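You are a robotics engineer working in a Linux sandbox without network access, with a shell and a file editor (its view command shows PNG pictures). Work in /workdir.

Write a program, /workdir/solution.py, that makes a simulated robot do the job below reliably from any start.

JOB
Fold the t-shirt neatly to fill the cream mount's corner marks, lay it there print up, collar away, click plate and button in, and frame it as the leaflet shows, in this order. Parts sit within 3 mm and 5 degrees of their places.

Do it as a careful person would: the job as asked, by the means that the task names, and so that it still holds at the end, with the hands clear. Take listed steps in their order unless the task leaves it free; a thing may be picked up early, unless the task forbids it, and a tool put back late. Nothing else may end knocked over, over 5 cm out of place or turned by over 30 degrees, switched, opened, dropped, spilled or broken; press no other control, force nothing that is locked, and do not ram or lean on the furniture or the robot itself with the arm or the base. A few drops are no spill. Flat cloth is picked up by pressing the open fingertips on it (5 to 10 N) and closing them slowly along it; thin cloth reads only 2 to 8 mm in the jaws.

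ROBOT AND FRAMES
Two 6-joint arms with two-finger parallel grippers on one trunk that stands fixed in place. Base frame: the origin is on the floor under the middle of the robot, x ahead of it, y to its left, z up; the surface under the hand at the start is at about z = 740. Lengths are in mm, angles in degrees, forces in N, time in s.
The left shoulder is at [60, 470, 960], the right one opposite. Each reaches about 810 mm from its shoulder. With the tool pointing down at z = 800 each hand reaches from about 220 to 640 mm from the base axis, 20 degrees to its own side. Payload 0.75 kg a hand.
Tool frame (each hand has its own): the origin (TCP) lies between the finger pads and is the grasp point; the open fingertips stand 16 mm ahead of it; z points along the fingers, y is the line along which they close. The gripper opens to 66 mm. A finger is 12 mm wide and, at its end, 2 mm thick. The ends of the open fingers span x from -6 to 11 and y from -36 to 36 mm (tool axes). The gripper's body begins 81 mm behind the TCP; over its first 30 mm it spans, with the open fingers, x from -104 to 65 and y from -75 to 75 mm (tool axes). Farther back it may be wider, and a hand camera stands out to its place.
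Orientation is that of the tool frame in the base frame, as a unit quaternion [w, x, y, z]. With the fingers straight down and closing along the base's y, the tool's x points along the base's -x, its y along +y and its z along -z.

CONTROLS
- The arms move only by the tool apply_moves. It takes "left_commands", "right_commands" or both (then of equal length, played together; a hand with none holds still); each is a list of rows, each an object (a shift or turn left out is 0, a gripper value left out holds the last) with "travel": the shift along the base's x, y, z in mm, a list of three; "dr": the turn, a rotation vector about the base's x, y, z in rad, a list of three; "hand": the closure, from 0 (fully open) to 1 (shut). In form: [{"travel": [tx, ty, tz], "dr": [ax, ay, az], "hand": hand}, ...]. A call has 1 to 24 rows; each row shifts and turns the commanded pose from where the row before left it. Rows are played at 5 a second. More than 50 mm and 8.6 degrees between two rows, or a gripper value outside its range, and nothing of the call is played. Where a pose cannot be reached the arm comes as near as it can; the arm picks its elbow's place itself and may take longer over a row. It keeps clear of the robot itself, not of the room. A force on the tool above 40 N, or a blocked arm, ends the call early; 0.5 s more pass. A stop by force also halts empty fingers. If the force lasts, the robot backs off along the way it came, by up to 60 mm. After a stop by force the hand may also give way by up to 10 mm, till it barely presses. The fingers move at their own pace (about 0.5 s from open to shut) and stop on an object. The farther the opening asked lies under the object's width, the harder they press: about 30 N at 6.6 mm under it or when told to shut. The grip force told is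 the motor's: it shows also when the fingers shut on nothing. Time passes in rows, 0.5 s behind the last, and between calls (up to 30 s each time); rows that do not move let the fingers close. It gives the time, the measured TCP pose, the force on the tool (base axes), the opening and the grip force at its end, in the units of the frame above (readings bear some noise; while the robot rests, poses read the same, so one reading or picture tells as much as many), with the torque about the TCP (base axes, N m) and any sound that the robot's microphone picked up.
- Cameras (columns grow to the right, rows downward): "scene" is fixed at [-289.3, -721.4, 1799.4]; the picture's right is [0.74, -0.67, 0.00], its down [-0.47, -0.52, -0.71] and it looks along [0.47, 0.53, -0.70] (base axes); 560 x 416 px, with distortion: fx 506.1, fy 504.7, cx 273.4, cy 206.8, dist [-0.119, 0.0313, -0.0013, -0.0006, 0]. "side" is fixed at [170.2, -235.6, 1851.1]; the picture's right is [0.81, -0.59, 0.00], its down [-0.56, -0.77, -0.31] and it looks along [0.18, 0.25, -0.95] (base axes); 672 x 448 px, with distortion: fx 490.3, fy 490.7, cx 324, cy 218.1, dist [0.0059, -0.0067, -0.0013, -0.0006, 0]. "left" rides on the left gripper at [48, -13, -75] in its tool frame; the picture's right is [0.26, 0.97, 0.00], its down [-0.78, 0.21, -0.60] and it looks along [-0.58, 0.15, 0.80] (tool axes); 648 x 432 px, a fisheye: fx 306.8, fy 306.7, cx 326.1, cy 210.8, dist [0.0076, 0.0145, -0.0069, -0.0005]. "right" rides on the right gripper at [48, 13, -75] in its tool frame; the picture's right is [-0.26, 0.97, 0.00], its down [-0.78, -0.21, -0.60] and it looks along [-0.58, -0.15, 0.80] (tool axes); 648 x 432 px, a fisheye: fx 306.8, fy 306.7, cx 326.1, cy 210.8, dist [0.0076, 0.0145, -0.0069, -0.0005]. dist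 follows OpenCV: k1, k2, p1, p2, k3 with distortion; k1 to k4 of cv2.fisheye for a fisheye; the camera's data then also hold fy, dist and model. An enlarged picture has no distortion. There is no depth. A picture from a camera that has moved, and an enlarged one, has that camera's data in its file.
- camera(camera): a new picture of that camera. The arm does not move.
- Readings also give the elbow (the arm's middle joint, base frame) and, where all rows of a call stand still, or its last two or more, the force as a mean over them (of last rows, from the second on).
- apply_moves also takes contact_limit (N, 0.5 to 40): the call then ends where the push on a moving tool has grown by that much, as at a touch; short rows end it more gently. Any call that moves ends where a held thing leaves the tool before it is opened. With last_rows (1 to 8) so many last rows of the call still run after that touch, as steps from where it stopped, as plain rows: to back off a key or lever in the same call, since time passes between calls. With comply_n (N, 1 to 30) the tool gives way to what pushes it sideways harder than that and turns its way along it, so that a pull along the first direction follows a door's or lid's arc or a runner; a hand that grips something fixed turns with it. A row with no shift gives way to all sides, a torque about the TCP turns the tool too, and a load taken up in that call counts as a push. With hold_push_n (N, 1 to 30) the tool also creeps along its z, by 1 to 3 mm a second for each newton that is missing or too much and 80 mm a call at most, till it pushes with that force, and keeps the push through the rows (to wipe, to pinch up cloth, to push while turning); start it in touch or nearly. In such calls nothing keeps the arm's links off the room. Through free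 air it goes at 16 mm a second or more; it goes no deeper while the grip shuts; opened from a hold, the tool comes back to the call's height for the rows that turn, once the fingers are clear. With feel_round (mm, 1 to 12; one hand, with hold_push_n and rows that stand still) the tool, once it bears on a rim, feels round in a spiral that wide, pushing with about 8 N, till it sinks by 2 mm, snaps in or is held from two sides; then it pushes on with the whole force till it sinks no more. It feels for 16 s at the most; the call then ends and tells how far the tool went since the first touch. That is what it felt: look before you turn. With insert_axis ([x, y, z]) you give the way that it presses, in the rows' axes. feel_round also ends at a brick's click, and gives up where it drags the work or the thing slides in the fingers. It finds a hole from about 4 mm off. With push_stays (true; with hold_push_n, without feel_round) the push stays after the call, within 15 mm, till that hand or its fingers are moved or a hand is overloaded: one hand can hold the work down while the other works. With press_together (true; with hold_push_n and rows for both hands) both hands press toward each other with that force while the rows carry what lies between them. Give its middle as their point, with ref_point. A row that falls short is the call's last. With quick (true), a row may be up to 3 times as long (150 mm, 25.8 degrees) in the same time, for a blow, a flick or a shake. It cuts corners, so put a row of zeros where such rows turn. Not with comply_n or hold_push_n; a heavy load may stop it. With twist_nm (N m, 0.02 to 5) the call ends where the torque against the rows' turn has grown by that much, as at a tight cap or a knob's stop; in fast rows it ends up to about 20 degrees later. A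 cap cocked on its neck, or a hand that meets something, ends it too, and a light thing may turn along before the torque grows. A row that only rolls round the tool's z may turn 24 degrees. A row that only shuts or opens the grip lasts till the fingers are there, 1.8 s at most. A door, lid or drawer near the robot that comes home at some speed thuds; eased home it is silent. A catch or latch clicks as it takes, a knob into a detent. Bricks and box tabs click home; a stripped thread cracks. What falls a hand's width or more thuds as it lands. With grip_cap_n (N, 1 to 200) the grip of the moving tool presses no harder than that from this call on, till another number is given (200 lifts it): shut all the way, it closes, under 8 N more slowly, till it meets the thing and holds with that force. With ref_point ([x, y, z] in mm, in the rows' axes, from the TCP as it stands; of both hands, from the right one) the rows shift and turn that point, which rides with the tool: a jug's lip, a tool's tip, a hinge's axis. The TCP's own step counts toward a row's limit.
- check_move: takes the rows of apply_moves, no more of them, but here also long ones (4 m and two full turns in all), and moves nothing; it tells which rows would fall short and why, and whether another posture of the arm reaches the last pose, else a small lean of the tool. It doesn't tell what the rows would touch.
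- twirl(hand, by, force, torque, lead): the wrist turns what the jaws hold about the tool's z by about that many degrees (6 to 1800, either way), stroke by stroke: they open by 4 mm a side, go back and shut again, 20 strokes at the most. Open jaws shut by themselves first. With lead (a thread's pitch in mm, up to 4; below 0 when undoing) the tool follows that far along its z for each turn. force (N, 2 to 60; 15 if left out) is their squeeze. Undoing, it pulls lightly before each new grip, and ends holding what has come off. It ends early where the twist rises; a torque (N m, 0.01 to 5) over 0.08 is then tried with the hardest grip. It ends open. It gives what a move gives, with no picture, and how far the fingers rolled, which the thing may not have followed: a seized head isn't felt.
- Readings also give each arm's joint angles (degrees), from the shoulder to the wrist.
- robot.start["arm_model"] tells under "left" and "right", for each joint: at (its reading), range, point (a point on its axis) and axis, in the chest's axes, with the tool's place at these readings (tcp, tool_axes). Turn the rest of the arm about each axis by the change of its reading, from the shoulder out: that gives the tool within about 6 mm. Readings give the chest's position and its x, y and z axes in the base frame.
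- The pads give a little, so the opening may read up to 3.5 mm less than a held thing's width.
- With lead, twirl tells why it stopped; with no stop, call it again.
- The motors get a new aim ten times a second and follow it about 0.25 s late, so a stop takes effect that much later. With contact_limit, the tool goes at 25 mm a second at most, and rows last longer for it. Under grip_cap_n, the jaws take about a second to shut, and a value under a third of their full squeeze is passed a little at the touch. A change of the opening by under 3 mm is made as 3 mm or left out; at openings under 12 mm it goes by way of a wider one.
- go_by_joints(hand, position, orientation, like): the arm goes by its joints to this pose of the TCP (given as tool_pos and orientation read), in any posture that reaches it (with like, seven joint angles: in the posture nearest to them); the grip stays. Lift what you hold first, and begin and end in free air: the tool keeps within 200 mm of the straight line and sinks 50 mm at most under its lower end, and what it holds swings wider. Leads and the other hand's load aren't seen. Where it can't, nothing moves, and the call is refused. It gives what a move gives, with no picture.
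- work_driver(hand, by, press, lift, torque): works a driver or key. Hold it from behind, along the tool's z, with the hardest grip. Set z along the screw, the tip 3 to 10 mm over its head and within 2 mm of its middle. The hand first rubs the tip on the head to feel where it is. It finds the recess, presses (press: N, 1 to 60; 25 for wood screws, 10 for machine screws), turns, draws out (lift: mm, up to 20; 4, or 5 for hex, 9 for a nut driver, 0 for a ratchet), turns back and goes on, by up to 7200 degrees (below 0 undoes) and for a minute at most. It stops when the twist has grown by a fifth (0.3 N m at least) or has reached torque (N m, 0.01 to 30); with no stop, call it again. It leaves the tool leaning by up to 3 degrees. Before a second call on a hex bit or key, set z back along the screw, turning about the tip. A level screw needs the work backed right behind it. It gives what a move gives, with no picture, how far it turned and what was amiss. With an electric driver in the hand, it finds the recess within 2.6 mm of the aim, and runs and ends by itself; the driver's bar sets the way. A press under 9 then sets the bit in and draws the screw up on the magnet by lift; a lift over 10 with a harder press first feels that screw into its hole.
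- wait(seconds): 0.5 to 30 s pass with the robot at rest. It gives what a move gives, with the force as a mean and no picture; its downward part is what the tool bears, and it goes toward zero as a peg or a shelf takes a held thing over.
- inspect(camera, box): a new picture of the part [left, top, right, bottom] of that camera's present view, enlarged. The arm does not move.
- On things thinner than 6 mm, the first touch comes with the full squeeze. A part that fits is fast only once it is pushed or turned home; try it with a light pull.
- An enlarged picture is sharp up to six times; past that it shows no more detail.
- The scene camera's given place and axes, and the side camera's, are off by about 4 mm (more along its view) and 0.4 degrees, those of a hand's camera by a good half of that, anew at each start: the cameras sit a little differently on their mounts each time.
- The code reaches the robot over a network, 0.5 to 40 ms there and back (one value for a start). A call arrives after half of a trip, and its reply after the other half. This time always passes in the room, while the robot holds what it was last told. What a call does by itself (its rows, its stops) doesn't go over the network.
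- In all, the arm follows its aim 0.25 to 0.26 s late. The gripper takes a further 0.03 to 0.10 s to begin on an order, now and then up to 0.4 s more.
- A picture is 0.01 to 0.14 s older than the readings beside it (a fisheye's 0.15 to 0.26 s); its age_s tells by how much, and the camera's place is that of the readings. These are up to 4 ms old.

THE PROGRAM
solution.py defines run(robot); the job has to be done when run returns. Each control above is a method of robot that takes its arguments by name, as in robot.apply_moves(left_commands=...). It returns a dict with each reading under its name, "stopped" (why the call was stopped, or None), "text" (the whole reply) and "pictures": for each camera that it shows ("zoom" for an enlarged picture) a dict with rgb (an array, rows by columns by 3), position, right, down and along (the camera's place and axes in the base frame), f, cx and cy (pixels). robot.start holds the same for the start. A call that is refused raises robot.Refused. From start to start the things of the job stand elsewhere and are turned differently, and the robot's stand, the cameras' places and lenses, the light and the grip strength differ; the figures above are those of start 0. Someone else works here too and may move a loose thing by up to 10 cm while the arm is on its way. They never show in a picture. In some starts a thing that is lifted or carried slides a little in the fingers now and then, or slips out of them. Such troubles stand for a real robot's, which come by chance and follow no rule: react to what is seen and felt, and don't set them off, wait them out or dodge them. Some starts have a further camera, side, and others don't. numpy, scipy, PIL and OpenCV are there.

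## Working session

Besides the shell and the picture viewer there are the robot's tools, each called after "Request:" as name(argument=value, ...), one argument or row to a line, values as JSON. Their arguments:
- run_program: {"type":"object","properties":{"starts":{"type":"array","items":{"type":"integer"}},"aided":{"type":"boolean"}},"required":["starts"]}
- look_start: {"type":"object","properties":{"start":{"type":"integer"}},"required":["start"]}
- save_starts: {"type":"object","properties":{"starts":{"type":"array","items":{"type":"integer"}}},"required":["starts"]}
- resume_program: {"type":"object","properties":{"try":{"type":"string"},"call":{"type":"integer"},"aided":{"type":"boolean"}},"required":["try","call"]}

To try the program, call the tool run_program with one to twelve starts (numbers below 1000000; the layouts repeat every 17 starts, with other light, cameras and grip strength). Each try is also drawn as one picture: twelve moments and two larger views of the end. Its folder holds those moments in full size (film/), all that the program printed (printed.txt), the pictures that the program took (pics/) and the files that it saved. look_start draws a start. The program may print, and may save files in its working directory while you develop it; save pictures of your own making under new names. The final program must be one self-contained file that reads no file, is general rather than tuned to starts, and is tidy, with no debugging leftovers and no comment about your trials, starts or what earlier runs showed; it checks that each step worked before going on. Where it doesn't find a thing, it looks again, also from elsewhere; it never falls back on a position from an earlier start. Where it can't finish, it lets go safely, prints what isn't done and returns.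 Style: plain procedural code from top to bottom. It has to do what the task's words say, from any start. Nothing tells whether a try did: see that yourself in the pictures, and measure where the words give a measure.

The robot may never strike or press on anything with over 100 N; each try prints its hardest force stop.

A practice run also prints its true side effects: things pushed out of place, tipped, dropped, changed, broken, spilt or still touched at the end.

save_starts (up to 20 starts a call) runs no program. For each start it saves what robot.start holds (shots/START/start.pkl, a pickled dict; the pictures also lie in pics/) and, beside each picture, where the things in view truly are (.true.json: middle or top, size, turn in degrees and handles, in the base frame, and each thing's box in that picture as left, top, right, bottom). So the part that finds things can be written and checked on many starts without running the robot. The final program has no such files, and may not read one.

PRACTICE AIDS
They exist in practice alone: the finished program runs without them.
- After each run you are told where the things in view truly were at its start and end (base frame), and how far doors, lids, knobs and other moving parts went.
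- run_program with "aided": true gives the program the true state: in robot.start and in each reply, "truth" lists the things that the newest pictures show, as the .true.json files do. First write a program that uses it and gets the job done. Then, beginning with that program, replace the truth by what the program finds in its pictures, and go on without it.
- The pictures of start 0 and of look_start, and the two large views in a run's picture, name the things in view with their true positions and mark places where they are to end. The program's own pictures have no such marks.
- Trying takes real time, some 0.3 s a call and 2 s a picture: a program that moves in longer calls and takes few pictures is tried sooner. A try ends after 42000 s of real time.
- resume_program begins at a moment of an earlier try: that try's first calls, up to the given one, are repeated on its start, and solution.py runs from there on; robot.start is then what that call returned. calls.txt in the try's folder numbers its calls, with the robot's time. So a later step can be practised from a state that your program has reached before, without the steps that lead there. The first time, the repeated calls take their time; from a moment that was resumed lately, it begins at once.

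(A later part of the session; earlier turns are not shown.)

```bash
cd /workdir && ls && ls dev old tools && wc -l dev/*.py && cat dev/base.py
```

```text
__pycache__
dev
old
pics
runs
shots
solution.py
start0
tools
dev:
an.py
base.py
devtools.py
geo.py
p_1vision.py
p_2calib.py
p_3things.py
p_4parts.py
p_5frame.py

old:
dev1
x_common.py

tools:
__pycache__
b
g
l
mont.py
o
v
   57 dev/an.py
  256 dev/base.py
   88 dev/devtools.py
   18 dev/geo.py
  158 dev/p_1vision.py
  168 dev/p_2calib.py
  106 dev/p_3things.py
  175 dev/p_4parts.py
   74 dev/p_5frame.py
 1100 total
"""Folds the t-shirt onto the mount, clicks plate and button in and sets the frame round it."""
from types import SimpleNamespace

import cv2
import numpy as np
from scipy.optimize import least_squares
from scipy.spatial.transform import Rotation

HANDS = ('left', 'right')
SIDE = {'left': 1, 'right': -1}
UP = np.array([0.0, 0.0, 1.0])
TABLE = 740.0
BOARD = TABLE + 9
TIP = 16.0
UPPER_ARM, FOREARM, WRIST, ELBOW_SET = 305.9, 300.0, 199.8, 11.3

robot = None
S = SimpleNamespace()


class Stuck(Exception):
    """A step of the job could not be done."""


# ---------------------------------------------------------------- geometry

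def vec(*a):
    return np.array(a, float)


def norm(v):
    return float(np.linalg.norm(v))


def unit(v):
    return np.asarray(v, float) / max(norm(v), 1e-9)


def turn(rotation_vector):
    return Rotation.from_rotvec(rotation_vector).as_matrix()


def rotvec(R):
    return Rotation.from_matrix(R).as_rotvec()


def about_up(angle):
    return turn(UP * np.radians(angle))


def heading(angle):
    return about_up(angle)[:, 0]


def angle_of(v):
    return float(np.degrees(np.arctan2(v[1], v[0])))


def nearest(angle, to, period=180):
    return to + (angle - to + period / 2) % period - period / 2


def level(p, z=TABLE):
    return vec(p[0], p[1], z)


def attitude(yaw=0.0, lean=(0.0, 0.0)):
    """Fingers down, turned by yaw from closing along y, tips leaning toward lean (degrees, in x and y)."""
    return turn(np.radians([lean[1], -lean[0], 0.0])) @ about_up(yaw) @ np.diag([-1.0, 1.0, -1.0])


# ---------------------------------------------------------------- the arms

def shoulder(hand):
    return vec(60, 470 * SIDE[hand], 960)


def bearing(hand, p):
    return angle_of(np.asarray(p, float) - shoulder(hand))


def posture(hand, p, R):
    """Elbow and wrist for a tool pose, and by how much the arm could stretch farther."""
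    wrist = p - WRIST * R[:, 2]
    w = wrist - shoulder(hand)
    d = norm(w)
    spread = np.arccos(np.clip((UPPER_ARM ** 2 + d * d - FOREARM ** 2) / (2 * UPPER_ARM * d), -1, 1))
    tilt = np.arctan2(norm(w[:2]), w[2]) - spread
    elbow = shoulder(hand) + UPPER_ARM * (np.sin(tilt) * heading(angle_of(w)) + np.cos(tilt) * UP)
    return elbow, wrist, min(UPPER_ARM + FOREARM - 4 - d, 4 * (67 + ELBOW_SET - np.degrees(tilt)))


def arm_effects(hand, p, R, point):
    """Shift of a point on the tool and turn of the tool, for a radian of each joint and a mm of the arm's foot."""
    elbow, wrist, _ = posture(hand, p, R)
    across, forearm = heading(bearing(hand, wrist) + 90), unit(wrist - elbow)
    axes = [(shoulder(hand), UP), (shoulder(hand), across), (elbow, across), (wrist, forearm),
            (wrist, unit(np.cross(forearm, R[:, 2]))), (wrist, R[:, 2])]
    return np.c_[np.transpose([np.r_[np.cross(axis, point - origin), axis] for origin, axis in axes]), np.eye(6, 3)]


def offset_pose(hand, p, R, sign):
    """From a pose as read to the true one (sign 1) or back (sign -1)."""
    x = sign * arm_effects(hand, p, R, p) @ S.arm_error[hand]
    return p + x[:3], turn(x[3:]) @ R


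def read_pose(hand):
    w, x, y, z = S.now[hand + '_orientation']
    return vec(*S.now[hand + '_tool_pos']), Rotation.from_quat([x, y, z, w]).as_matrix()


def pose(hand):
    """True place of the fingertips' middle, and attitude."""
    p, R = offset_pose(hand, *read_pose(hand), 1)
    return p + TIP * R[:, 2], R


def tip_of(hand):
    return pose(hand)[0]


def aim_of(hand):
    return S.aim[hand][0]


def force(hand):
    return vec(*S.now[hand + '_contact_force'])


def gap(hand):
    return S.now[hand + '_finger_gap']


def note(reply):
    S.now.update({k: v for k, v in reply.items() if k != 'pictures'})
    return reply


def command_for(hand, p, R):
    """The pose to command so that the arm comes to read p, R: it leads by the joints' sag and by their friction."""
    J = arm_effects(hand, p, R, p)[:, :6]
    before, Q = S.reading[hand]
    weights = np.repeat([1, 200], 3)
    turned = np.linalg.lstsq(J * weights[:, None], np.r_[p - before, rotvec(R @ Q.T)] * weights, rcond=0.02)[0]
    S.sense[hand], S.reading[hand] = np.clip(S.sense[hand] + np.degrees(turned) / 0.12, -1, 1), (p, R)
    elbow, wrist, _ = posture(hand, p, R)
    reach, forearm = norm((wrist - shoulder(hand))[:2]), norm((wrist - elbow)[:2])
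    sag, play = vec(0, -0.0024 * reach, -0.002 * forearm, 0, 0, 0), vec(0.28, 0.0013 * reach, 0.0019 * forearm, 0.06, 0.12, 0.28)
    lead = J @ np.radians(sag + play * S.sense[hand])
    return p + lead[:3], turn(lead[3:]) @ R


def take_stand(hand, keep_aim=False):
    """Reckons the next rows from where the hand has got to."""
    S.reading[hand] = read_pose(hand)
    S.sent[hand] = command_for(hand, *read_pose(hand))
    if not keep_aim:
        S.aim[hand] = pose(hand)


def begin(given):
    global robot
    robot = given
    S.now, S.reading, S.sent, S.aim, S.opening = {}, {}, {}, {}, {}
    S.sense = {h: np.zeros(6) for h in HANDS}
    S.arm_error = {h: np.zeros(9) for h in HANDS}
    S.lens_error = {name: np.zeros(6) for name in robot.start['pictures']}
    S.cameras = {name: {**c, 'rgb': None, 'size': c['rgb'].shape[1::-1]} for name, c in robot.start['pictures'].items()}
    note(robot.start)
    for h in HANDS:
        take_stand(h)
        S.opening[h] = min(gap(h), 66.0)


def within_reach(hand, tip, R):
    """The attitude, leant outward as little as the reach to this point asks for."""
    axis = heading(bearing(hand, tip) - 90)
    for angle in range(80):
        leant = turn(np.radians(angle) * axis) @ R
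        if posture(hand, tip - TIP * leant[:, 2], leant)[2] > 0:
            break
    return leant


def way(tip=None, R=None, opening=None, speed=240.0, rows=1):
    """A waypoint of the fingertips; what is left out stays as it is."""
    return SimpleNamespace(tip=tip, R=R, opening=opening, speed=speed, rows=rows)


def plan(legs):
    """Poses and openings, row by row, for legs that each give a waypoint by hand. The hands keep in step."""
    hands = [h for h in HANDS if any(h in leg for leg in legs)]
    at = {h: (*S.aim[h], S.opening[h]) for h in hands}
    steps = []
    for leg in legs:
        to, n = dict(at), 1
        for h, w in leg.items():
            to[h] = tuple(old if new is None else new for old, new in zip(at[h], (w.tip, w.R, w.opening)))
            angle = np.degrees(norm(rotvec(to[h][1] @ at[h][1].T)))
            n = max(n, w.rows, int(np.ceil(norm(to[h][0] - at[h][0]) * 5 / w.speed - 1e-6)), int(np.ceil(angle / 8)))
        for s in np.arange(1, n + 1) / n:
            step = {}
            for h in hands:
                (t0, R0, g0), (t1, R1, g1) = at[h], to[h]
                tip = t0 + s * (t1 - t0)
                step[h] = (tip, within_reach(h, tip, turn(s * rotvec(R1 @ R0.T)) @ R0), g0 + s * (g1 - g0))
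            steps.append(step)
        at = to
    return steps


def rows_for(step):
    """Command rows by hand that lead to one planned step, each within a row's limits."""
    moves = {}
    for h, (tip, R, opening) in step.items():
        p, Q = command_for(h, *offset_pose(h, tip - TIP * R[:, 2], R, -1))
        moves[h] = (p - S.sent[h][0], rotvec(Q @ S.sent[h][1].T), 1 - float(np.clip(opening, 0, 66)) / 66)
        S.sent[h], S.aim[h], S.opening[h] = (p, Q), (tip, R), opening
    n = 1 + int(max(max(norm(shift) / 49.9, np.degrees(norm(spin)) / 8.55) for shift, spin, _ in moves.values()))
    return {h: n * [{'travel': (shift / n).tolist(), 'dr': (spin / n).tolist(), 'hand': closure}]
            for h, (shift, spin, closure) in moves.items()}


def move(legs, **options):
    """Plays the legs. True if they were played to their end."""
    steps = plan(legs)
    while steps:
        rows = {h: [] for h in steps[0]}
        while steps and max(map(len, rows.values())) <= 21:
            for h, more in rows_for(steps.pop(0)).items():
                rows[h] += more
        reply = note(robot.apply_moves(**{h + '_commands': r for h, r in rows.items()}, **options))
        cut = bool(reply['stopped']) or 'out of reach' in reply['text']
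        for h in rows:
            take_stand(h, keep_aim=not cut and 'hold_push_n' not in options)
        if cut:
            return False
    return True


def go(hand, *ways, **options):
    return move([{hand: w} for w in ways], **options)


def go_both(*pairs, **options):
    return move([dict(zip(HANDS, pair)) for pair in pairs], **options)


def settle(*hands, within=1.5, degrees=1.0, rounds=3):
    """Goes on toward their aims till the hands rest there."""
    for _ in range(rounds):
        off = [h for h in hands if norm((aim_of(h) - tip_of(h)) * (1, 1, 0.6)) > within
               or np.degrees(norm(rotvec(S.aim[h][1] @ pose(h)[1].T))) > degrees]
        if not off or not move([{h: way() for h in off}]):
            break
```

```bash
cd /workdir && cat dev/p_1vision.py dev/p_2calib.py
```

```text
# ---------------------------------------------------------------- cameras

def project(c, points):
    d = np.asarray(points, float) - c['position']
    x, y, z = d @ c['right'], d @ c['down'], d @ c['along']
    k = c.get('dist')
    if c.get('model') == 'fisheye':
        r = np.maximum(np.hypot(x, y), 1e-9)
        t = np.minimum(np.arctan2(r, z), 1.5)
        g = t * (1 + k[0] * t ** 2 + k[1] * t ** 4 + k[2] * t ** 6 + k[3] * t ** 8) / r
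        u, v = x * g, y * g
    else:
        z = np.maximum(z, 1e-3)
        u, v = x / z, y / z
        if k is not None:
            r2 = np.minimum(u * u + v * v, 1.5)
            g = 1 + k[0] * r2 + k[1] * r2 ** 2 + k[4] * r2 ** 3
            u, v = (u * g + 2 * k[2] * u * v + k[3] * (r2 + 2 * u * u),
                    v * g + k[2] * (r2 + 2 * v * v) + 2 * k[3] * u * v)
    return np.stack([c['f'] * u + c['cx'], c.get('fy', c['f']) * v + c['cy']], -1)


def sample(image, uv, border=np.nan):
    flat = np.asarray(uv, np.float32).reshape(len(uv), -1, 2)
    values = cv2.remap(image, flat[..., 0], flat[..., 1], cv2.INTER_LINEAR, borderValue=border)
    return values.reshape(uv.shape[:-1] + image.shape[2:])


def moved(c, x):
    R = turn(x[3:])
    return {**c, 'position': c['position'] + x[:3], **{k: R @ c[k] for k in ('right', 'down', 'along')}}


def corrected(name, c):
    """A picture with its camera at the calibrated pose."""
    x = S.lens_error[name]
    if name in HANDS:
        p, R = read_pose(name)
        x = np.r_[R @ x[:3], R @ x[3:]] + arm_effects(name, p, R, c['position']) @ S.arm_error[name]
    return moved(c, x)


def picture(name):
    return corrected(name, robot.camera(camera=name)['pictures'][name])


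def enlarged(name, c, centre, half):
    """An enlarged picture of a level square, from the camera that c describes."""
    size = vec(*S.cameras[name]['size'])
    uv = project(c, centre + half * vec([1, 1, 0], [1, -1, 0], [-1, 1, 0], [-1, -1, 0]))
    box = np.r_[np.clip(uv.min(0), 0, size - 40), np.clip(uv.max(0), 40, size)]
    return corrected(name, robot.inspect(camera=name, box=[int(v) for v in box])['pictures']['zoom'])


def overhead():
    return 'side' if 'side' in S.cameras else 'scene'


def view(centre, half, name=None):
    name = name or overhead()
    return enlarged(name, corrected(name, S.cameras[name]), centre, half)


def chart(c, centre, half, step=1.0, yaw=0.0):
    """The picture as seen from above on the level of centre; rows go along the yaw, columns to its left."""
    s, t = (np.arange(-h, h + step / 2, step) for h in np.broadcast_to(half, 2))
    points = centre + np.stack(np.meshgrid(s, t, [0.0], indexing='ij'), -1)[:, :, 0] @ about_up(yaw).T
    return SimpleNamespace(rgb=sample(c['rgb'], project(c, points), 0), points=points, step=step)


def hues(rgb):
    """Logarithms of red over green and of green over blue."""
    v = np.log(cv2.blur(rgb.astype(np.float32), (3, 3)) + 2)
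    return v[..., 0] - v[..., 1], v[..., 1] - v[..., 2]


def yellow(rgb):
    red, warm = hues(rgb)
    return (red > -0.07) & (warm - 0.7 * red > 0.42) & (rgb.max(-1) > 40)


def green(rgb):
    red, warm = hues(rgb)
    return (warm - red > 0.19) & (red < -0.04)


def blue(rgb):
    return (hues(rgb)[1] < -0.1) & (rgb[..., 2] > 40)


def white(rgb):
    red, warm = hues(rgb)
    return (abs(warm - red) < 0.19) & (abs(red) < 0.12) & (rgb[..., 1] > 70)


def pale(rgb):
    red, warm = hues(rgb)
    return (red > -0.08) & (red < 0.25) & (abs(warm - 0.7 * red - 0.1) < 0.3) & (rgb[..., 1] > 0.45 * np.percentile(rgb[..., 1], 99))


def disc(n):
    return cv2.getStructuringElement(cv2.MORPH_ELLIPSE, (int(n) | 1, int(n) | 1))


def opened(mask, n):
    return cv2.morphologyEx(mask.astype(np.uint8), cv2.MORPH_OPEN, disc(n)) > 0


def closed(mask, n):
    return cv2.morphologyEx(mask.astype(np.uint8), cv2.MORPH_CLOSE, disc(n)) > 0


def outlines(m, mask):
    """Outlines of the patches of a mask on a chart, in the base frame, the largest first."""
    found = cv2.findContours(mask.astype(np.uint8), cv2.RETR_LIST, cv2.CHAIN_APPROX_NONE)[0]
    return [m.points[line[:, 0, 1], line[:, 0, 0]] for line in sorted(found, key=cv2.contourArea, reverse=True)]


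def area(line):
    return cv2.contourArea(line[:, :2].astype(np.float32))


def box_round(line, toward=0.0):
    """The tightest rectangle round an outline: middle, yaw (the one nearest to toward), length and width."""
    yaw = nearest(cv2.minAreaRect(line[:, :2].astype(np.float32))[2], toward, 90)
    local = line @ about_up(yaw)
    length, width = np.ptp(local[:, :2], axis=0)
    return SimpleNamespace(middle=about_up(yaw) @ (local.min(0) + local.max(0)) / 2, yaw=yaw, length=length, width=width)


def off_box(half):
    return lambda q: (abs(q[:, :2]) - half).max(1)


def fit_solid(views, distance, height, top, R, spreads, scale):
    """Pose of an upright prism whose silhouette fits the outlines seen from each eye, and the outlines' misses.

    distance tells how far points lie outside its cross-section; spreads, how far off the first guess may be.
    """
    eyes = np.vstack([np.broadcast_to(eye, line.shape) for eye, line in views])
    rays = np.vstack([line for _, line in views]) - eyes

    def misses(x, use):
        Q = turn(x[3:]) @ R
        start, ahead = (eyes[use] - top - x[:3]) @ Q, rays[use] @ Q
        return np.min([distance(start - ahead * (start[:, 2:] + depth) / ahead[:, 2:])
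                       for depth in np.linspace(0, height, 7 if height else 1)], 0)

    def softened(y, use, tolerance):
        off = misses(y, use)
        return np.r_[np.sign(off) * np.sqrt(np.log1p((off / tolerance) ** 2) * 30 / max(len(off), 1)) * tolerance / scale, y / spreads]

    x, every = np.zeros(6), slice(None)
    for tolerance in (4 * scale, 2 * scale, scale):
        x = least_squares(softened, x, args=(abs(misses(x, every)) < 5 * tolerance, tolerance), x_scale=spreads, ftol=1e-4).x
    return SimpleNamespace(top=top + x[:3], R=turn(x[3:]) @ R, misses=abs(misses(x, every)))


# ---------------------------------------------------------------- the mount, and calibration by it

MOUNT = vec(135, 95)
MARKS = vec(90, 76.2)


def on_mount(x, y, z=BOARD):
    return level(S.mount + vec(x, y, 0), z)


def spot_mount(c, centre, half):
    """Middle of the pale rectangle of the mount's size, or None."""
    m = chart(c, centre, half, 4.0)
    mask = pale(m.rgb).astype(np.float32)
    inner, outer = (tuple(int(v) for v in (MOUNT[::-1] + rim) / 2) for rim in (0, 20))
    inside, whole = (cv2.boxFilter(mask, -1, k, normalize=False, borderType=cv2.BORDER_CONSTANT) for k in (inner, outer))
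    score = inside / np.prod(inner) - (whole - inside) / (np.prod(outer) - np.prod(inner))
    return m.points[np.unravel_index(score.argmax(), score.shape)] if score.max() > 0.55 else None


def mount_lines():
    """Points along the mount's edges and corner marks, the ways across them, and which lie on marks."""
    points, across, marks = [], [], []
    for corner in vec([1, 1], [-1, 1], [-1, -1], [1, -1]):
        for axis in np.eye(2):
            along = corner * axis[::-1]
            for half, inward, mark in ((MOUNT, np.linspace(6, MOUNT @ abs(along) - 4, 12), False),
                                       (MARKS, np.linspace(4, 13, 4), True)):
                points += [on_mount(*(corner * half - along * s)) for s in inward]
                across += len(inward) * [np.r_[corner * axis, 0]]
                marks += len(inward) * [mark]
    return np.array(points), np.array(across), np.array(marks)


def sight_mount(c, x=np.zeros(6), reaches=(16, 8, 5, 3, 3)):
    """How far a picture's camera stands off its pose, judged by the mount, and the covariance of that; or None."""
    shade = cv2.GaussianBlur(c['rgb'][..., 0].astype(np.float32), (0, 0), 0.7)
    shade[cv2.dilate(opened(c['rgb'].max(2) < 62, 11).astype(np.uint8), disc(7)) > 0] = np.nan
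    points, across, marks = mount_lines()
    index = np.arange(len(points))
    for reach in reaches:
        seen = moved(c, x)
        uv = project(seen, points)
        normal = (project(seen, points + np.cross(across, UP)) - uv)[:, ::-1] * (1, -1)
        normal *= np.sign(((project(seen, points + across) - uv) * normal).sum(1, keepdims=True))
        normal /= np.maximum(np.linalg.norm(normal, axis=1, keepdims=True), 1e-9)
        s = np.arange(-reach - 3, reach + 3.1, 0.5)
        probe = sample(shade, uv[:, None] + s[:, None] * normal[:, None])
        score = np.nan_to_num(np.where(marks[:, None], np.minimum(probe[:, :-12], probe[:, 12:]) - probe[:, 6:-6],
                                       probe[:, 4:-8] - probe[:, 8:-4]))
        k = np.clip(score.argmax(1), 1, score.shape[1] - 2)
        before, peak, after = (score[index, k + i] for i in (-1, 0, 1))
        found = uv + normal * (s[k + 6] + 0.25 * np.clip((before - after) / (before - 2 * peak + after - 1e-6), -2, 2))[:, None]
        use = (peak > 20) & (~marks | (reach < 6))

        def misses(y):
            return np.r_[((project(moved(c, y), points[use]) - found[use]) * normal[use]).sum(1), y[:3] / 60, y[3:] / 0.3]

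        fit = least_squares(misses, x, loss='cauchy', f_scale=reach / 6, x_scale=[1, 1, 1, 0.005, 0.005, 0.005])
        x = fit.x
    good = abs(fit.fun[:-6]) < 0.7
    if good.sum() < 60 or marks[use][good].sum() < 6:
        return None
    return x, 0.5 ** 2 * np.linalg.inv(fit.jac.T @ fit.jac + 1e-9 * np.eye(6))


def sight_mount_afar(c):
    """The same for a camera that may be some degrees off."""
    found = spot_mount(c, S.mount, 330)
    if found is None:
        return None
    return sight_mount(c, np.r_[0, 0, 0, np.cross(unit(found - c['position']), unit(S.mount - c['position']))])


def sight_fingers(hand, pictures):
    """Shift of a hand's camera in tool axes, judged by where the open fingers' corners show; or None."""
    c, (p, R) = pictures[-1], read_pose(hand)
    shade = np.max([each['rgb'][..., 1] for each in pictures], 0).astype(np.float32)
    corners = p + vec([8.7, gap(hand) / 2 + 1, TIP], [8.7, -gap(hand) / 2 - 1, TIP]) @ R.T
    window = np.stack(np.meshgrid(*2 * [np.arange(-26, 26, 0.25)]), -1)
    found = []
    for corner in corners:
        uv = project(c, corner)
        ahead = window @ unit(project(c, corner + R @ vec(1, 0, 1)) - uv)
        patch = sample(shade, uv + window, 0)
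        dark = opened(patch < (np.percentile(patch, 5) + np.percentile(patch[ahead > 5], 15)) / 2, 5)
        if not dark.any():
            return None
        found.append(uv + window[dark & (ahead > ahead[dark].max() - 0.5)].mean(0))
    fit = least_squares(lambda x: np.r_[(project(c, corners - R @ x) - found).ravel(), x / 10], np.zeros(3))
    return fit.x if abs(fit.fun).max() < 1.5 and norm(fit.x) < 9 else None


def sightings_by(hand, stands):
    """Sightings of the mount by a hand's camera, each with what the unknown errors would add to it."""
    sightings, pictures = [], []
    for tip in stands:
        if len(sightings) == 3:
            break
        go(hand, way(tip, attitude(angle_of(S.mount - tip)), 66), way())
        c, (p, R) = picture(hand), read_pose(hand)
        pictures.append(c)
        sighting = sight_mount_afar(c)
        if sighting is not None:
            effects = np.c_[np.kron(np.eye(2), R), arm_effects(hand, p, R, c['position'])]
            sightings.append((hand, 1, effects, sighting[0], sighting[1] + np.diag(np.repeat([0.6, 0.0025], 3) ** 2)))
    if len(sightings) < 2:
        raise Stuck('the %s hand could not be calibrated on the mount' % hand)
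    shift = sight_fingers(hand, pictures)
    if shift is not None:
        sightings.append((hand, 0, np.eye(3, 15), shift, 0.7 ** 2 * np.eye(3)))
    return sightings


def solve_errors(sightings):
    """Finds the mount's place and the errors of cameras and joints that explain the sightings best."""
    spreads = {'mount': vec(30, 30)}
    for name in S.cameras:
        spreads[name] = (np.repeat([2.5, 0.004, 0.015, 0.005, 0.04, 6], [3, 3, 1, 2, 3, 3]) if name in HANDS
                         else np.repeat([5, 0.008], 3))
    ends = dict(zip(spreads, np.cumsum([len(v) for v in spreads.values()])))
    columns = {name: slice(ends[name] - len(spreads[name]), ends[name]) for name in spreads}
    weight = np.diag(np.concatenate(list(spreads.values())) ** -2.0)
    pull = np.zeros(len(weight))
    for name, by_mount, effects, x, covariance in sightings:
        A = np.zeros((len(x), len(weight)))
        A[:, columns['mount']] = -by_mount * np.eye(len(x), 2)
        A[:, columns[name]] = effects
        weight += A.T @ np.linalg.solve(covariance, A)
        pull += A.T @ np.linalg.solve(covariance, x)
    errors = np.linalg.solve(weight, pull)
    S.mount = S.mount + np.r_[errors[:2], 0]
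    for name in S.cameras:
        S.lens_error[name] = errors[columns[name]][:6]
    for h in HANDS:
        S.arm_error[h] = errors[columns[h]][6:]
        take_stand(h)


def rest(hand):
    """The waypoint where a hand is out of the cameras' way."""
    return way(vec(170, 640 * SIDE[hand], 1040), attitude(30 * SIDE[hand]))


def calibrate():
    go_both([rest(h) for h in HANDS], [way(), way()])
    fixed = sorted(set(S.cameras) - set(HANDS), reverse=True)
    for name in 2 * fixed:
        S.mount = spot_mount(picture(name), vec(480, -100, BOARD), (340, 700))
        if S.mount is not None:
            break
    else:
        raise Stuck('the mount was not found')
    sightings = []
    for name in fixed:
        c = view(S.mount, 200, name)
        sighting = sight_mount_afar(c)
        if sighting is not None:
            sightings.append((name, 1, np.eye(6), *sighting))
    y = max(S.mount[1] + 300, -60)
    stands = {'right': [on_mount(-150, 0, 920), on_mount(-20, -110, 930), vec(420, y - 100, 960)],
              'left': [vec(370, y, 990), vec(470, y + 10, 930), vec(330, y - 60, 920)]}
    for h in ('right', 'left'):
        sightings += sightings_by(h, stands[h] + [tip + 70 * UP for tip in stands[h]])
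        go(h, rest(h))
    solve_errors(sightings)
```

```bash
cd /workdir && cat dev/p_3things.py dev/p_4parts.py
```

```text
# ---------------------------------------------------------------- finding things

FRAME, FRAME_WALL, FRAME_HEIGHT = vec(150.5, 110.5), 13.6, 48.0
FRAME_TOP = TABLE + FRAME_HEIGHT
LABEL, BUTTON_RADIUS, PART_HEIGHT, PEG = vec(30, 8), 12.0, 9.5, 7.0
PART_TOP = TABLE + PEG + PART_HEIGHT
LYING, HELD = vec(8, 8, 0.1, 0.001, 0.001, 0.05), vec(8, 8, 8, 0.05, 0.05, 0.05)


def spot_frame(c, centre, half):
    """Rough pose of the frame as it lies on the table, or None."""
    top, foot = (chart(c, level(centre, z), half, 4.0) for z in (FRAME_TOP - 3, TABLE + 3))
    walls = (white(top.rgb) & white(foot.rgb)).astype(np.float32)
    grid = np.stack(np.meshgrid(*2 * [np.arange(-200, 201, 4.0)], [0.0], indexing='ij'), -1).reshape(-1, 3)
    best, found = 0.3, None
    for yaw in range(-90, 90, 3):
        off = off_box(FRAME)(grid @ about_up(yaw)).reshape(101, 101) + FRAME_WALL / 2
        on, beside = (cv2.filter2D(walls, -1, band / band.sum(), borderType=cv2.BORDER_CONSTANT)
                      for band in (abs(off) < 6, abs(abs(off) - 14) < 5))
        score = on - beside
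        if score.max() > best:
            best = score.max()
            found = SimpleNamespace(top=level(top.points[np.unravel_index(score.argmax(), score.shape)], FRAME_TOP), R=about_up(yaw))
    return found


def sight_frame(pictures, guess, spreads):
    """The frame's pose, refined on its outline against the table, or None."""
    views = []
    for c in pictures:
        m = chart(c, guess.top - 24 * UP, FRAME + 45, 0.7, angle_of(guess.R[:, 0]))
        lit = cv2.erode((m.rgb.max(-1) > 45).astype(np.uint8), disc(7))
        table = closed(opened(green(m.rgb), 3), 3)
        edge = table ^ np.roll(table, 1, 0) | table ^ np.roll(table, 1, 1)
        views.append((c['position'], m.points[edge & (lit > 0)][::4]))
    fit = fit_solid(views, off_box(FRAME), FRAME_HEIGHT, guess.top, guess.R, spreads, 0.5)
    return fit if (fit.misses < 1.2).sum() > 110 * len(views) else None


def find_frame():
    for name in 2 * sorted(set(S.cameras) - set(HANDS), reverse=True):
        guess = spot_frame(picture(name), on_mount(0, 400), (260, 560))
        found = guess and sight_frame([view(guess.top, 220, name)], guess, LYING)
        if found:
            return found
    raise Stuck('the frame was not found')


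def spot_button(c, centre, half, step=1.0):
    """Outline of the blue button, or None."""
    m = chart(c, centre, half, step)
    lines = [line for line in outlines(m, closed(blue(m.rgb), 3 / step)) if 300 < area(line) < 1000]
    return min(lines, key=lambda line: norm(line.mean(0) - centre), default=None)


def spot_label(c, centre, half, step=1.0):
    """Outline of the plate's bright label within its dark rim, or None."""
    m = chart(c, centre, half, step)
    red = m.rgb[..., 0]
    brightest, coloured = cv2.dilate(red, disc(max(3 / step, 7))), ~green(m.rgb) & (red > 55)
    for share in (0.6, 0.75, 0.85, 0.45):
        for line in outlines(m, coloured & (red > share * brightest)):
            if 450 < area(line) < 1150:
                box = box_round(line)
                width, length = sorted((box.length, box.width))
                if abs(length - 2 * LABEL[0]) < 6 and 9 < width < 19 and area(line) > 0.8 * length * width:
                    return line
    return None


def long_way(line):
    box = box_round(line)
    return box.middle, box.yaw + 90 * (box.width > box.length)


def sight_plate(c, line):
    """Pose of the plate's top from its label's outline, its first axis the way that the words run."""
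    middle, yaw = long_way(line)
    fit = min((fit_solid([(c['position'], line[::3])], off_box(LABEL), 0, middle, about_up(yaw) @ turn([roll, 0, 0]),
                         vec(5, 5, 5, 0.4, 0.1, 0.2), 0.2) for roll in (-0.5, 0, 0.5)),
              key=lambda each: np.minimum(each.misses, 0.5).mean())
    s, t = np.arange(-21, 21.1, 0.25), np.arange(-1.5, 1.6, 0.25)
    shade = sample(c['rgb'][..., 0].astype(np.float32),
                   project(c, fit.top + s[:, None, None] * fit.R[:, 0] + t[:, None] * fit.R[:, 1]), 0).mean(1)
    first_gap, last_gap = (shade[abs(s - at) < 0.9].mean() / shade[abs(abs(s - at) - 2.8) < 1.3].mean() for at in (-17, 17))
    if last_gap > first_gap:
        fit.R = fit.R @ about_up(180)
    fit.sure = abs(first_gap - last_gap)
    return fit


def sight_button(c, line, R):
    """Pose of the button's top from its outline, for given axes."""
    return fit_solid([(c['position'], line[::3])], lambda q: np.hypot(q[:, 0], q[:, 1]) - BUTTON_RADIUS, PART_HEIGHT - 2,
                     box_round(line).middle, R, vec(5, 5, 2, 0.001, 0.001, 0.001), 0.2)


def find_hole(c, place):
    """The peg hole near where it is expected, or None."""
    m = chart(c, place, 11, 0.2)
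    red = m.rgb[..., 0]
    dots = [line.mean(0) for line in outlines(m, red < 0.55 * np.percentile(red, 70))
            if 9 < area(line) < 30 and np.ptp(line, axis=0).max() < 7]
    return min(dots, key=lambda dot: norm(dot - place), default=None)


# ---------------------------------------------------------------- plate and button

HOLES = {'plate': [(-119, 20), (-119, -20)], 'button': [(119, 0)]}
WIDTH = {'plate': 20.0, 'button': 24.0}
SPOT = {'plate': spot_label, 'button': spot_button}


def hold_of(hand, thing):
    """A thing's pose as it rides with the hand."""
    tip, R = pose(hand)
    return SimpleNamespace(top=(thing.top - tip) @ R, R=R.T @ thing.R)


def bring(hold, top, R):
    """Fingertips and attitude that give the held thing this pose."""
    Q = R @ hold.R.T
    return top - Q @ hold.top, Q


def carried(hand, hold):
    tip, R = pose(hand)
    return SimpleNamespace(top=tip + R @ hold.top, R=R @ hold.R)


def swing_to(hand, tip, R, opening=None):
    """Goes to a pose, turning the wrist the way round that its range allows."""
    start, Q = S.aim[hand]
    first, last = (nearest(angle_of(-each[:, 0]), bearing(hand, p), 360) for p, each in ((start, Q), (tip, R)))
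    halfway = [way((start + tip) / 2, attitude((first + last) / 2), opening)] if abs(last - first) > 120 else []
    return go(hand, *halfway, way(tip, R, opening))


def look_for(name):
    """Outline of a part on or round the mount, seen by the fixed cameras, or None."""
    for camera in sorted(set(S.cameras) - set(HANDS), reverse=True):
        for centre in (on_mount(-40, 200, PART_TOP), on_mount(-40, -130, PART_TOP), on_mount(-40, 500, PART_TOP)):
            line = SPOT[name](view(centre, 220, camera), centre, (200, 220))
            if line is not None:
                return line
    return None


def sight_part(name, near, R):
    """Pose of a part that lies about there, seen closely by the right hand's camera, or None."""
    c = picture('right')
    line = SPOT[name](c, near, 130, 0.6)
    if line is None:
        return None
    near = box_round(line).middle
    c = keep(name, enlarged('right', c, near, 42))
    line = SPOT[name](c, near, 42, 0.25)
    if line is None:
        return None
    return sight_plate(c, line) if name == 'plate' else sight_button(c, line, R)


def grip_attitude(name, top, yaw):
    if name == 'plate':
        return within_reach('right', top, attitude(nearest(yaw, bearing('right', top))))
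    outward = bearing('right', top)
    return within_reach('right', top, attitude(outward, 10 * heading(outward)))


def take_part(name):
    """Picks a part up with the right hand. Gives its pose in the hand."""
    for _ in range(4):
        line = look_for(name)
        if line is None:
            break
        top, yaw = long_way(line)
        for _ in range(3):
            over = top
            swing_to('right', top + 60 * UP, grip_attitude(name, top, yaw), 40)
            go('right', way())
            part = sight_part(name, top, np.eye(3))
            if part is None:
                break
            top, yaw = part.top, angle_of(part.R[:, 0])
            if norm((top - over)[:2]) < 25:
                break
        if part is not None:
            say('part', name, part.top, np.degrees(part.R[:2, 2]), round(yaw, 1), getattr(part, 'sure', None))
            R = grip_attitude(name, top, yaw)
            go('right', way(top + 10 * UP, R, WIDTH[name] + 14))
            settle('right', within=2.5)
            go('right', way(top - 6 * UP, speed=50))
            settle('right')
            go('right', way(opening=0))
            hold = hold_of('right', part)
            go('right', way(aim_of('right') + 30 * UP, speed=100))
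            if abs(gap('right') - WIDTH[name] + 1) < 4:
                return hold
            go('right', way(aim_of('right') - 28 * UP, speed=100), way(opening=45), way(aim_of('right') + 60 * UP))
        go('right', way(level(aim_of('right'), 900)), rest('right'), way())
    raise Stuck('the %s could not be picked up' % name)


def sight_held(name, hold):
    """The part's pose in the hand, measured anew, or None."""
    guess = carried('right', hold)
    part = sight_part(name, guess.top, guess.R)
    if part is None or norm(part.top - guess.top) > 15:
        return None
    new = hold_of('right', part)
    say('held', name, hold.top, new.top, np.degrees(rotvec(new.R @ hold.R.T)), np.median(part.misses).round(2))
    return new


def upright(name, hold, place, turned=180):
    """The part's axes for standing at a place: the plate along y, the button so that the hand faces outward."""
    yaw = angle_of(carried('right', hold).R[:, 0])
    if name == 'plate':
        return about_up(nearest(-90, yaw, turned))
    return about_up(yaw - bearing('right', tip_of('right')) + bearing('right', place))


def park_part(name, place):
    hold = take_part(name)
    hold = sight_held(name, hold) or hold
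    tip, R = bring(hold, level(place, PART_TOP), upright(name, hold, place))
    go('right', way(level(aim_of('right'), 835)))
    swing_to('right', level(tip, 835), R)
    go('right', way(tip + 10 * UP))
    settle('right', within=2)
    go('right', way(tip - 2.5 * UP, speed=25), way(rows=2), way(opening=WIDTH[name] + 14, rows=3), way(), way(level(tip, 850)))


def heard_click():
    return any(word in S.now['text'].partition('heard')[2] for word in ('snap', 'click'))


def set_in(name):
    """Stands a part in its holes. True if its pegs went in."""
    hold = take_part(name)
    holes = np.array([on_mount(*each) for each in HOLES[name]])
    place = holes.mean(0)
    axes = upright(name, hold, place, 360)
    tip, R = bring(hold, place + (PEG + PART_HEIGHT) * UP, axes)
    hole = max(holes, key=lambda each: each @ R[:, 0])
    aside = level(hole - place - 41 * R[:, 0], 8)
    go('right', way(level(aim_of('right'), 835)))
    swing_to('right', level(tip + aside, 835), R)
    go('right', way(tip + aside), way())
    hold = sight_held(name, hold) or hold
    seen = find_hole(keep('holes', picture('right')), hole)
    say('hole', None if seen is None else (seen - hole)[:2])
    place = place if seen is None else place + seen - hole
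    tip, R = bring(hold, place + (PEG + PART_HEIGHT) * UP, axes)
    for shift in [0 * UP] + [radius * heading(angle) for radius in (1.3, 2.4) for angle in range(0, 360, 60)]:
        go('right', way(tip + shift + 9 * UP, R, speed=120), way(tip + shift + 4 * UP, speed=50))
        settle('right', within=0.7, degrees=0.6, rounds=4)
        go('right', way(tip + shift - 6 * UP, speed=25), way())
        say('try', shift[:2], tip_of('right') - tip)
        if (tip - tip_of('right'))[2] > 3:
            go('right', way(tip_of('right')), way(opening=WIDTH[name] + 10, rows=2), way(), way(tip + 20 * UP, speed=100))
            return True
    return False


def press_home(name):
    top = np.mean([on_mount(*each) for each in HOLES[name]], 0) + (PART_HEIGHT + 2) * UP
    R = within_reach('right', top, attitude(nearest(angle_of(-S.aim['right'][1][:, 0]), 0, 360)))
    go('right', way(top + 15 * UP - 2.5 * R[:, 0], R, 0), way(aim_of('right') * 0 + top + 3 * UP - 2.5 * R[:, 0], speed=60))
    settle('right')
    go('right', way(rows=10), hold_push_n=28, insert_axis=[0, 0, -1])
    say('pressed', tip_of('right') - top, heard_click())
    go('right', way(aim_of('right') + 40 * UP))
    go('right', way(aim_of('right') + 40 * UP))


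def insert_part(name):
    if set_in(name):
        press_home(name)
```

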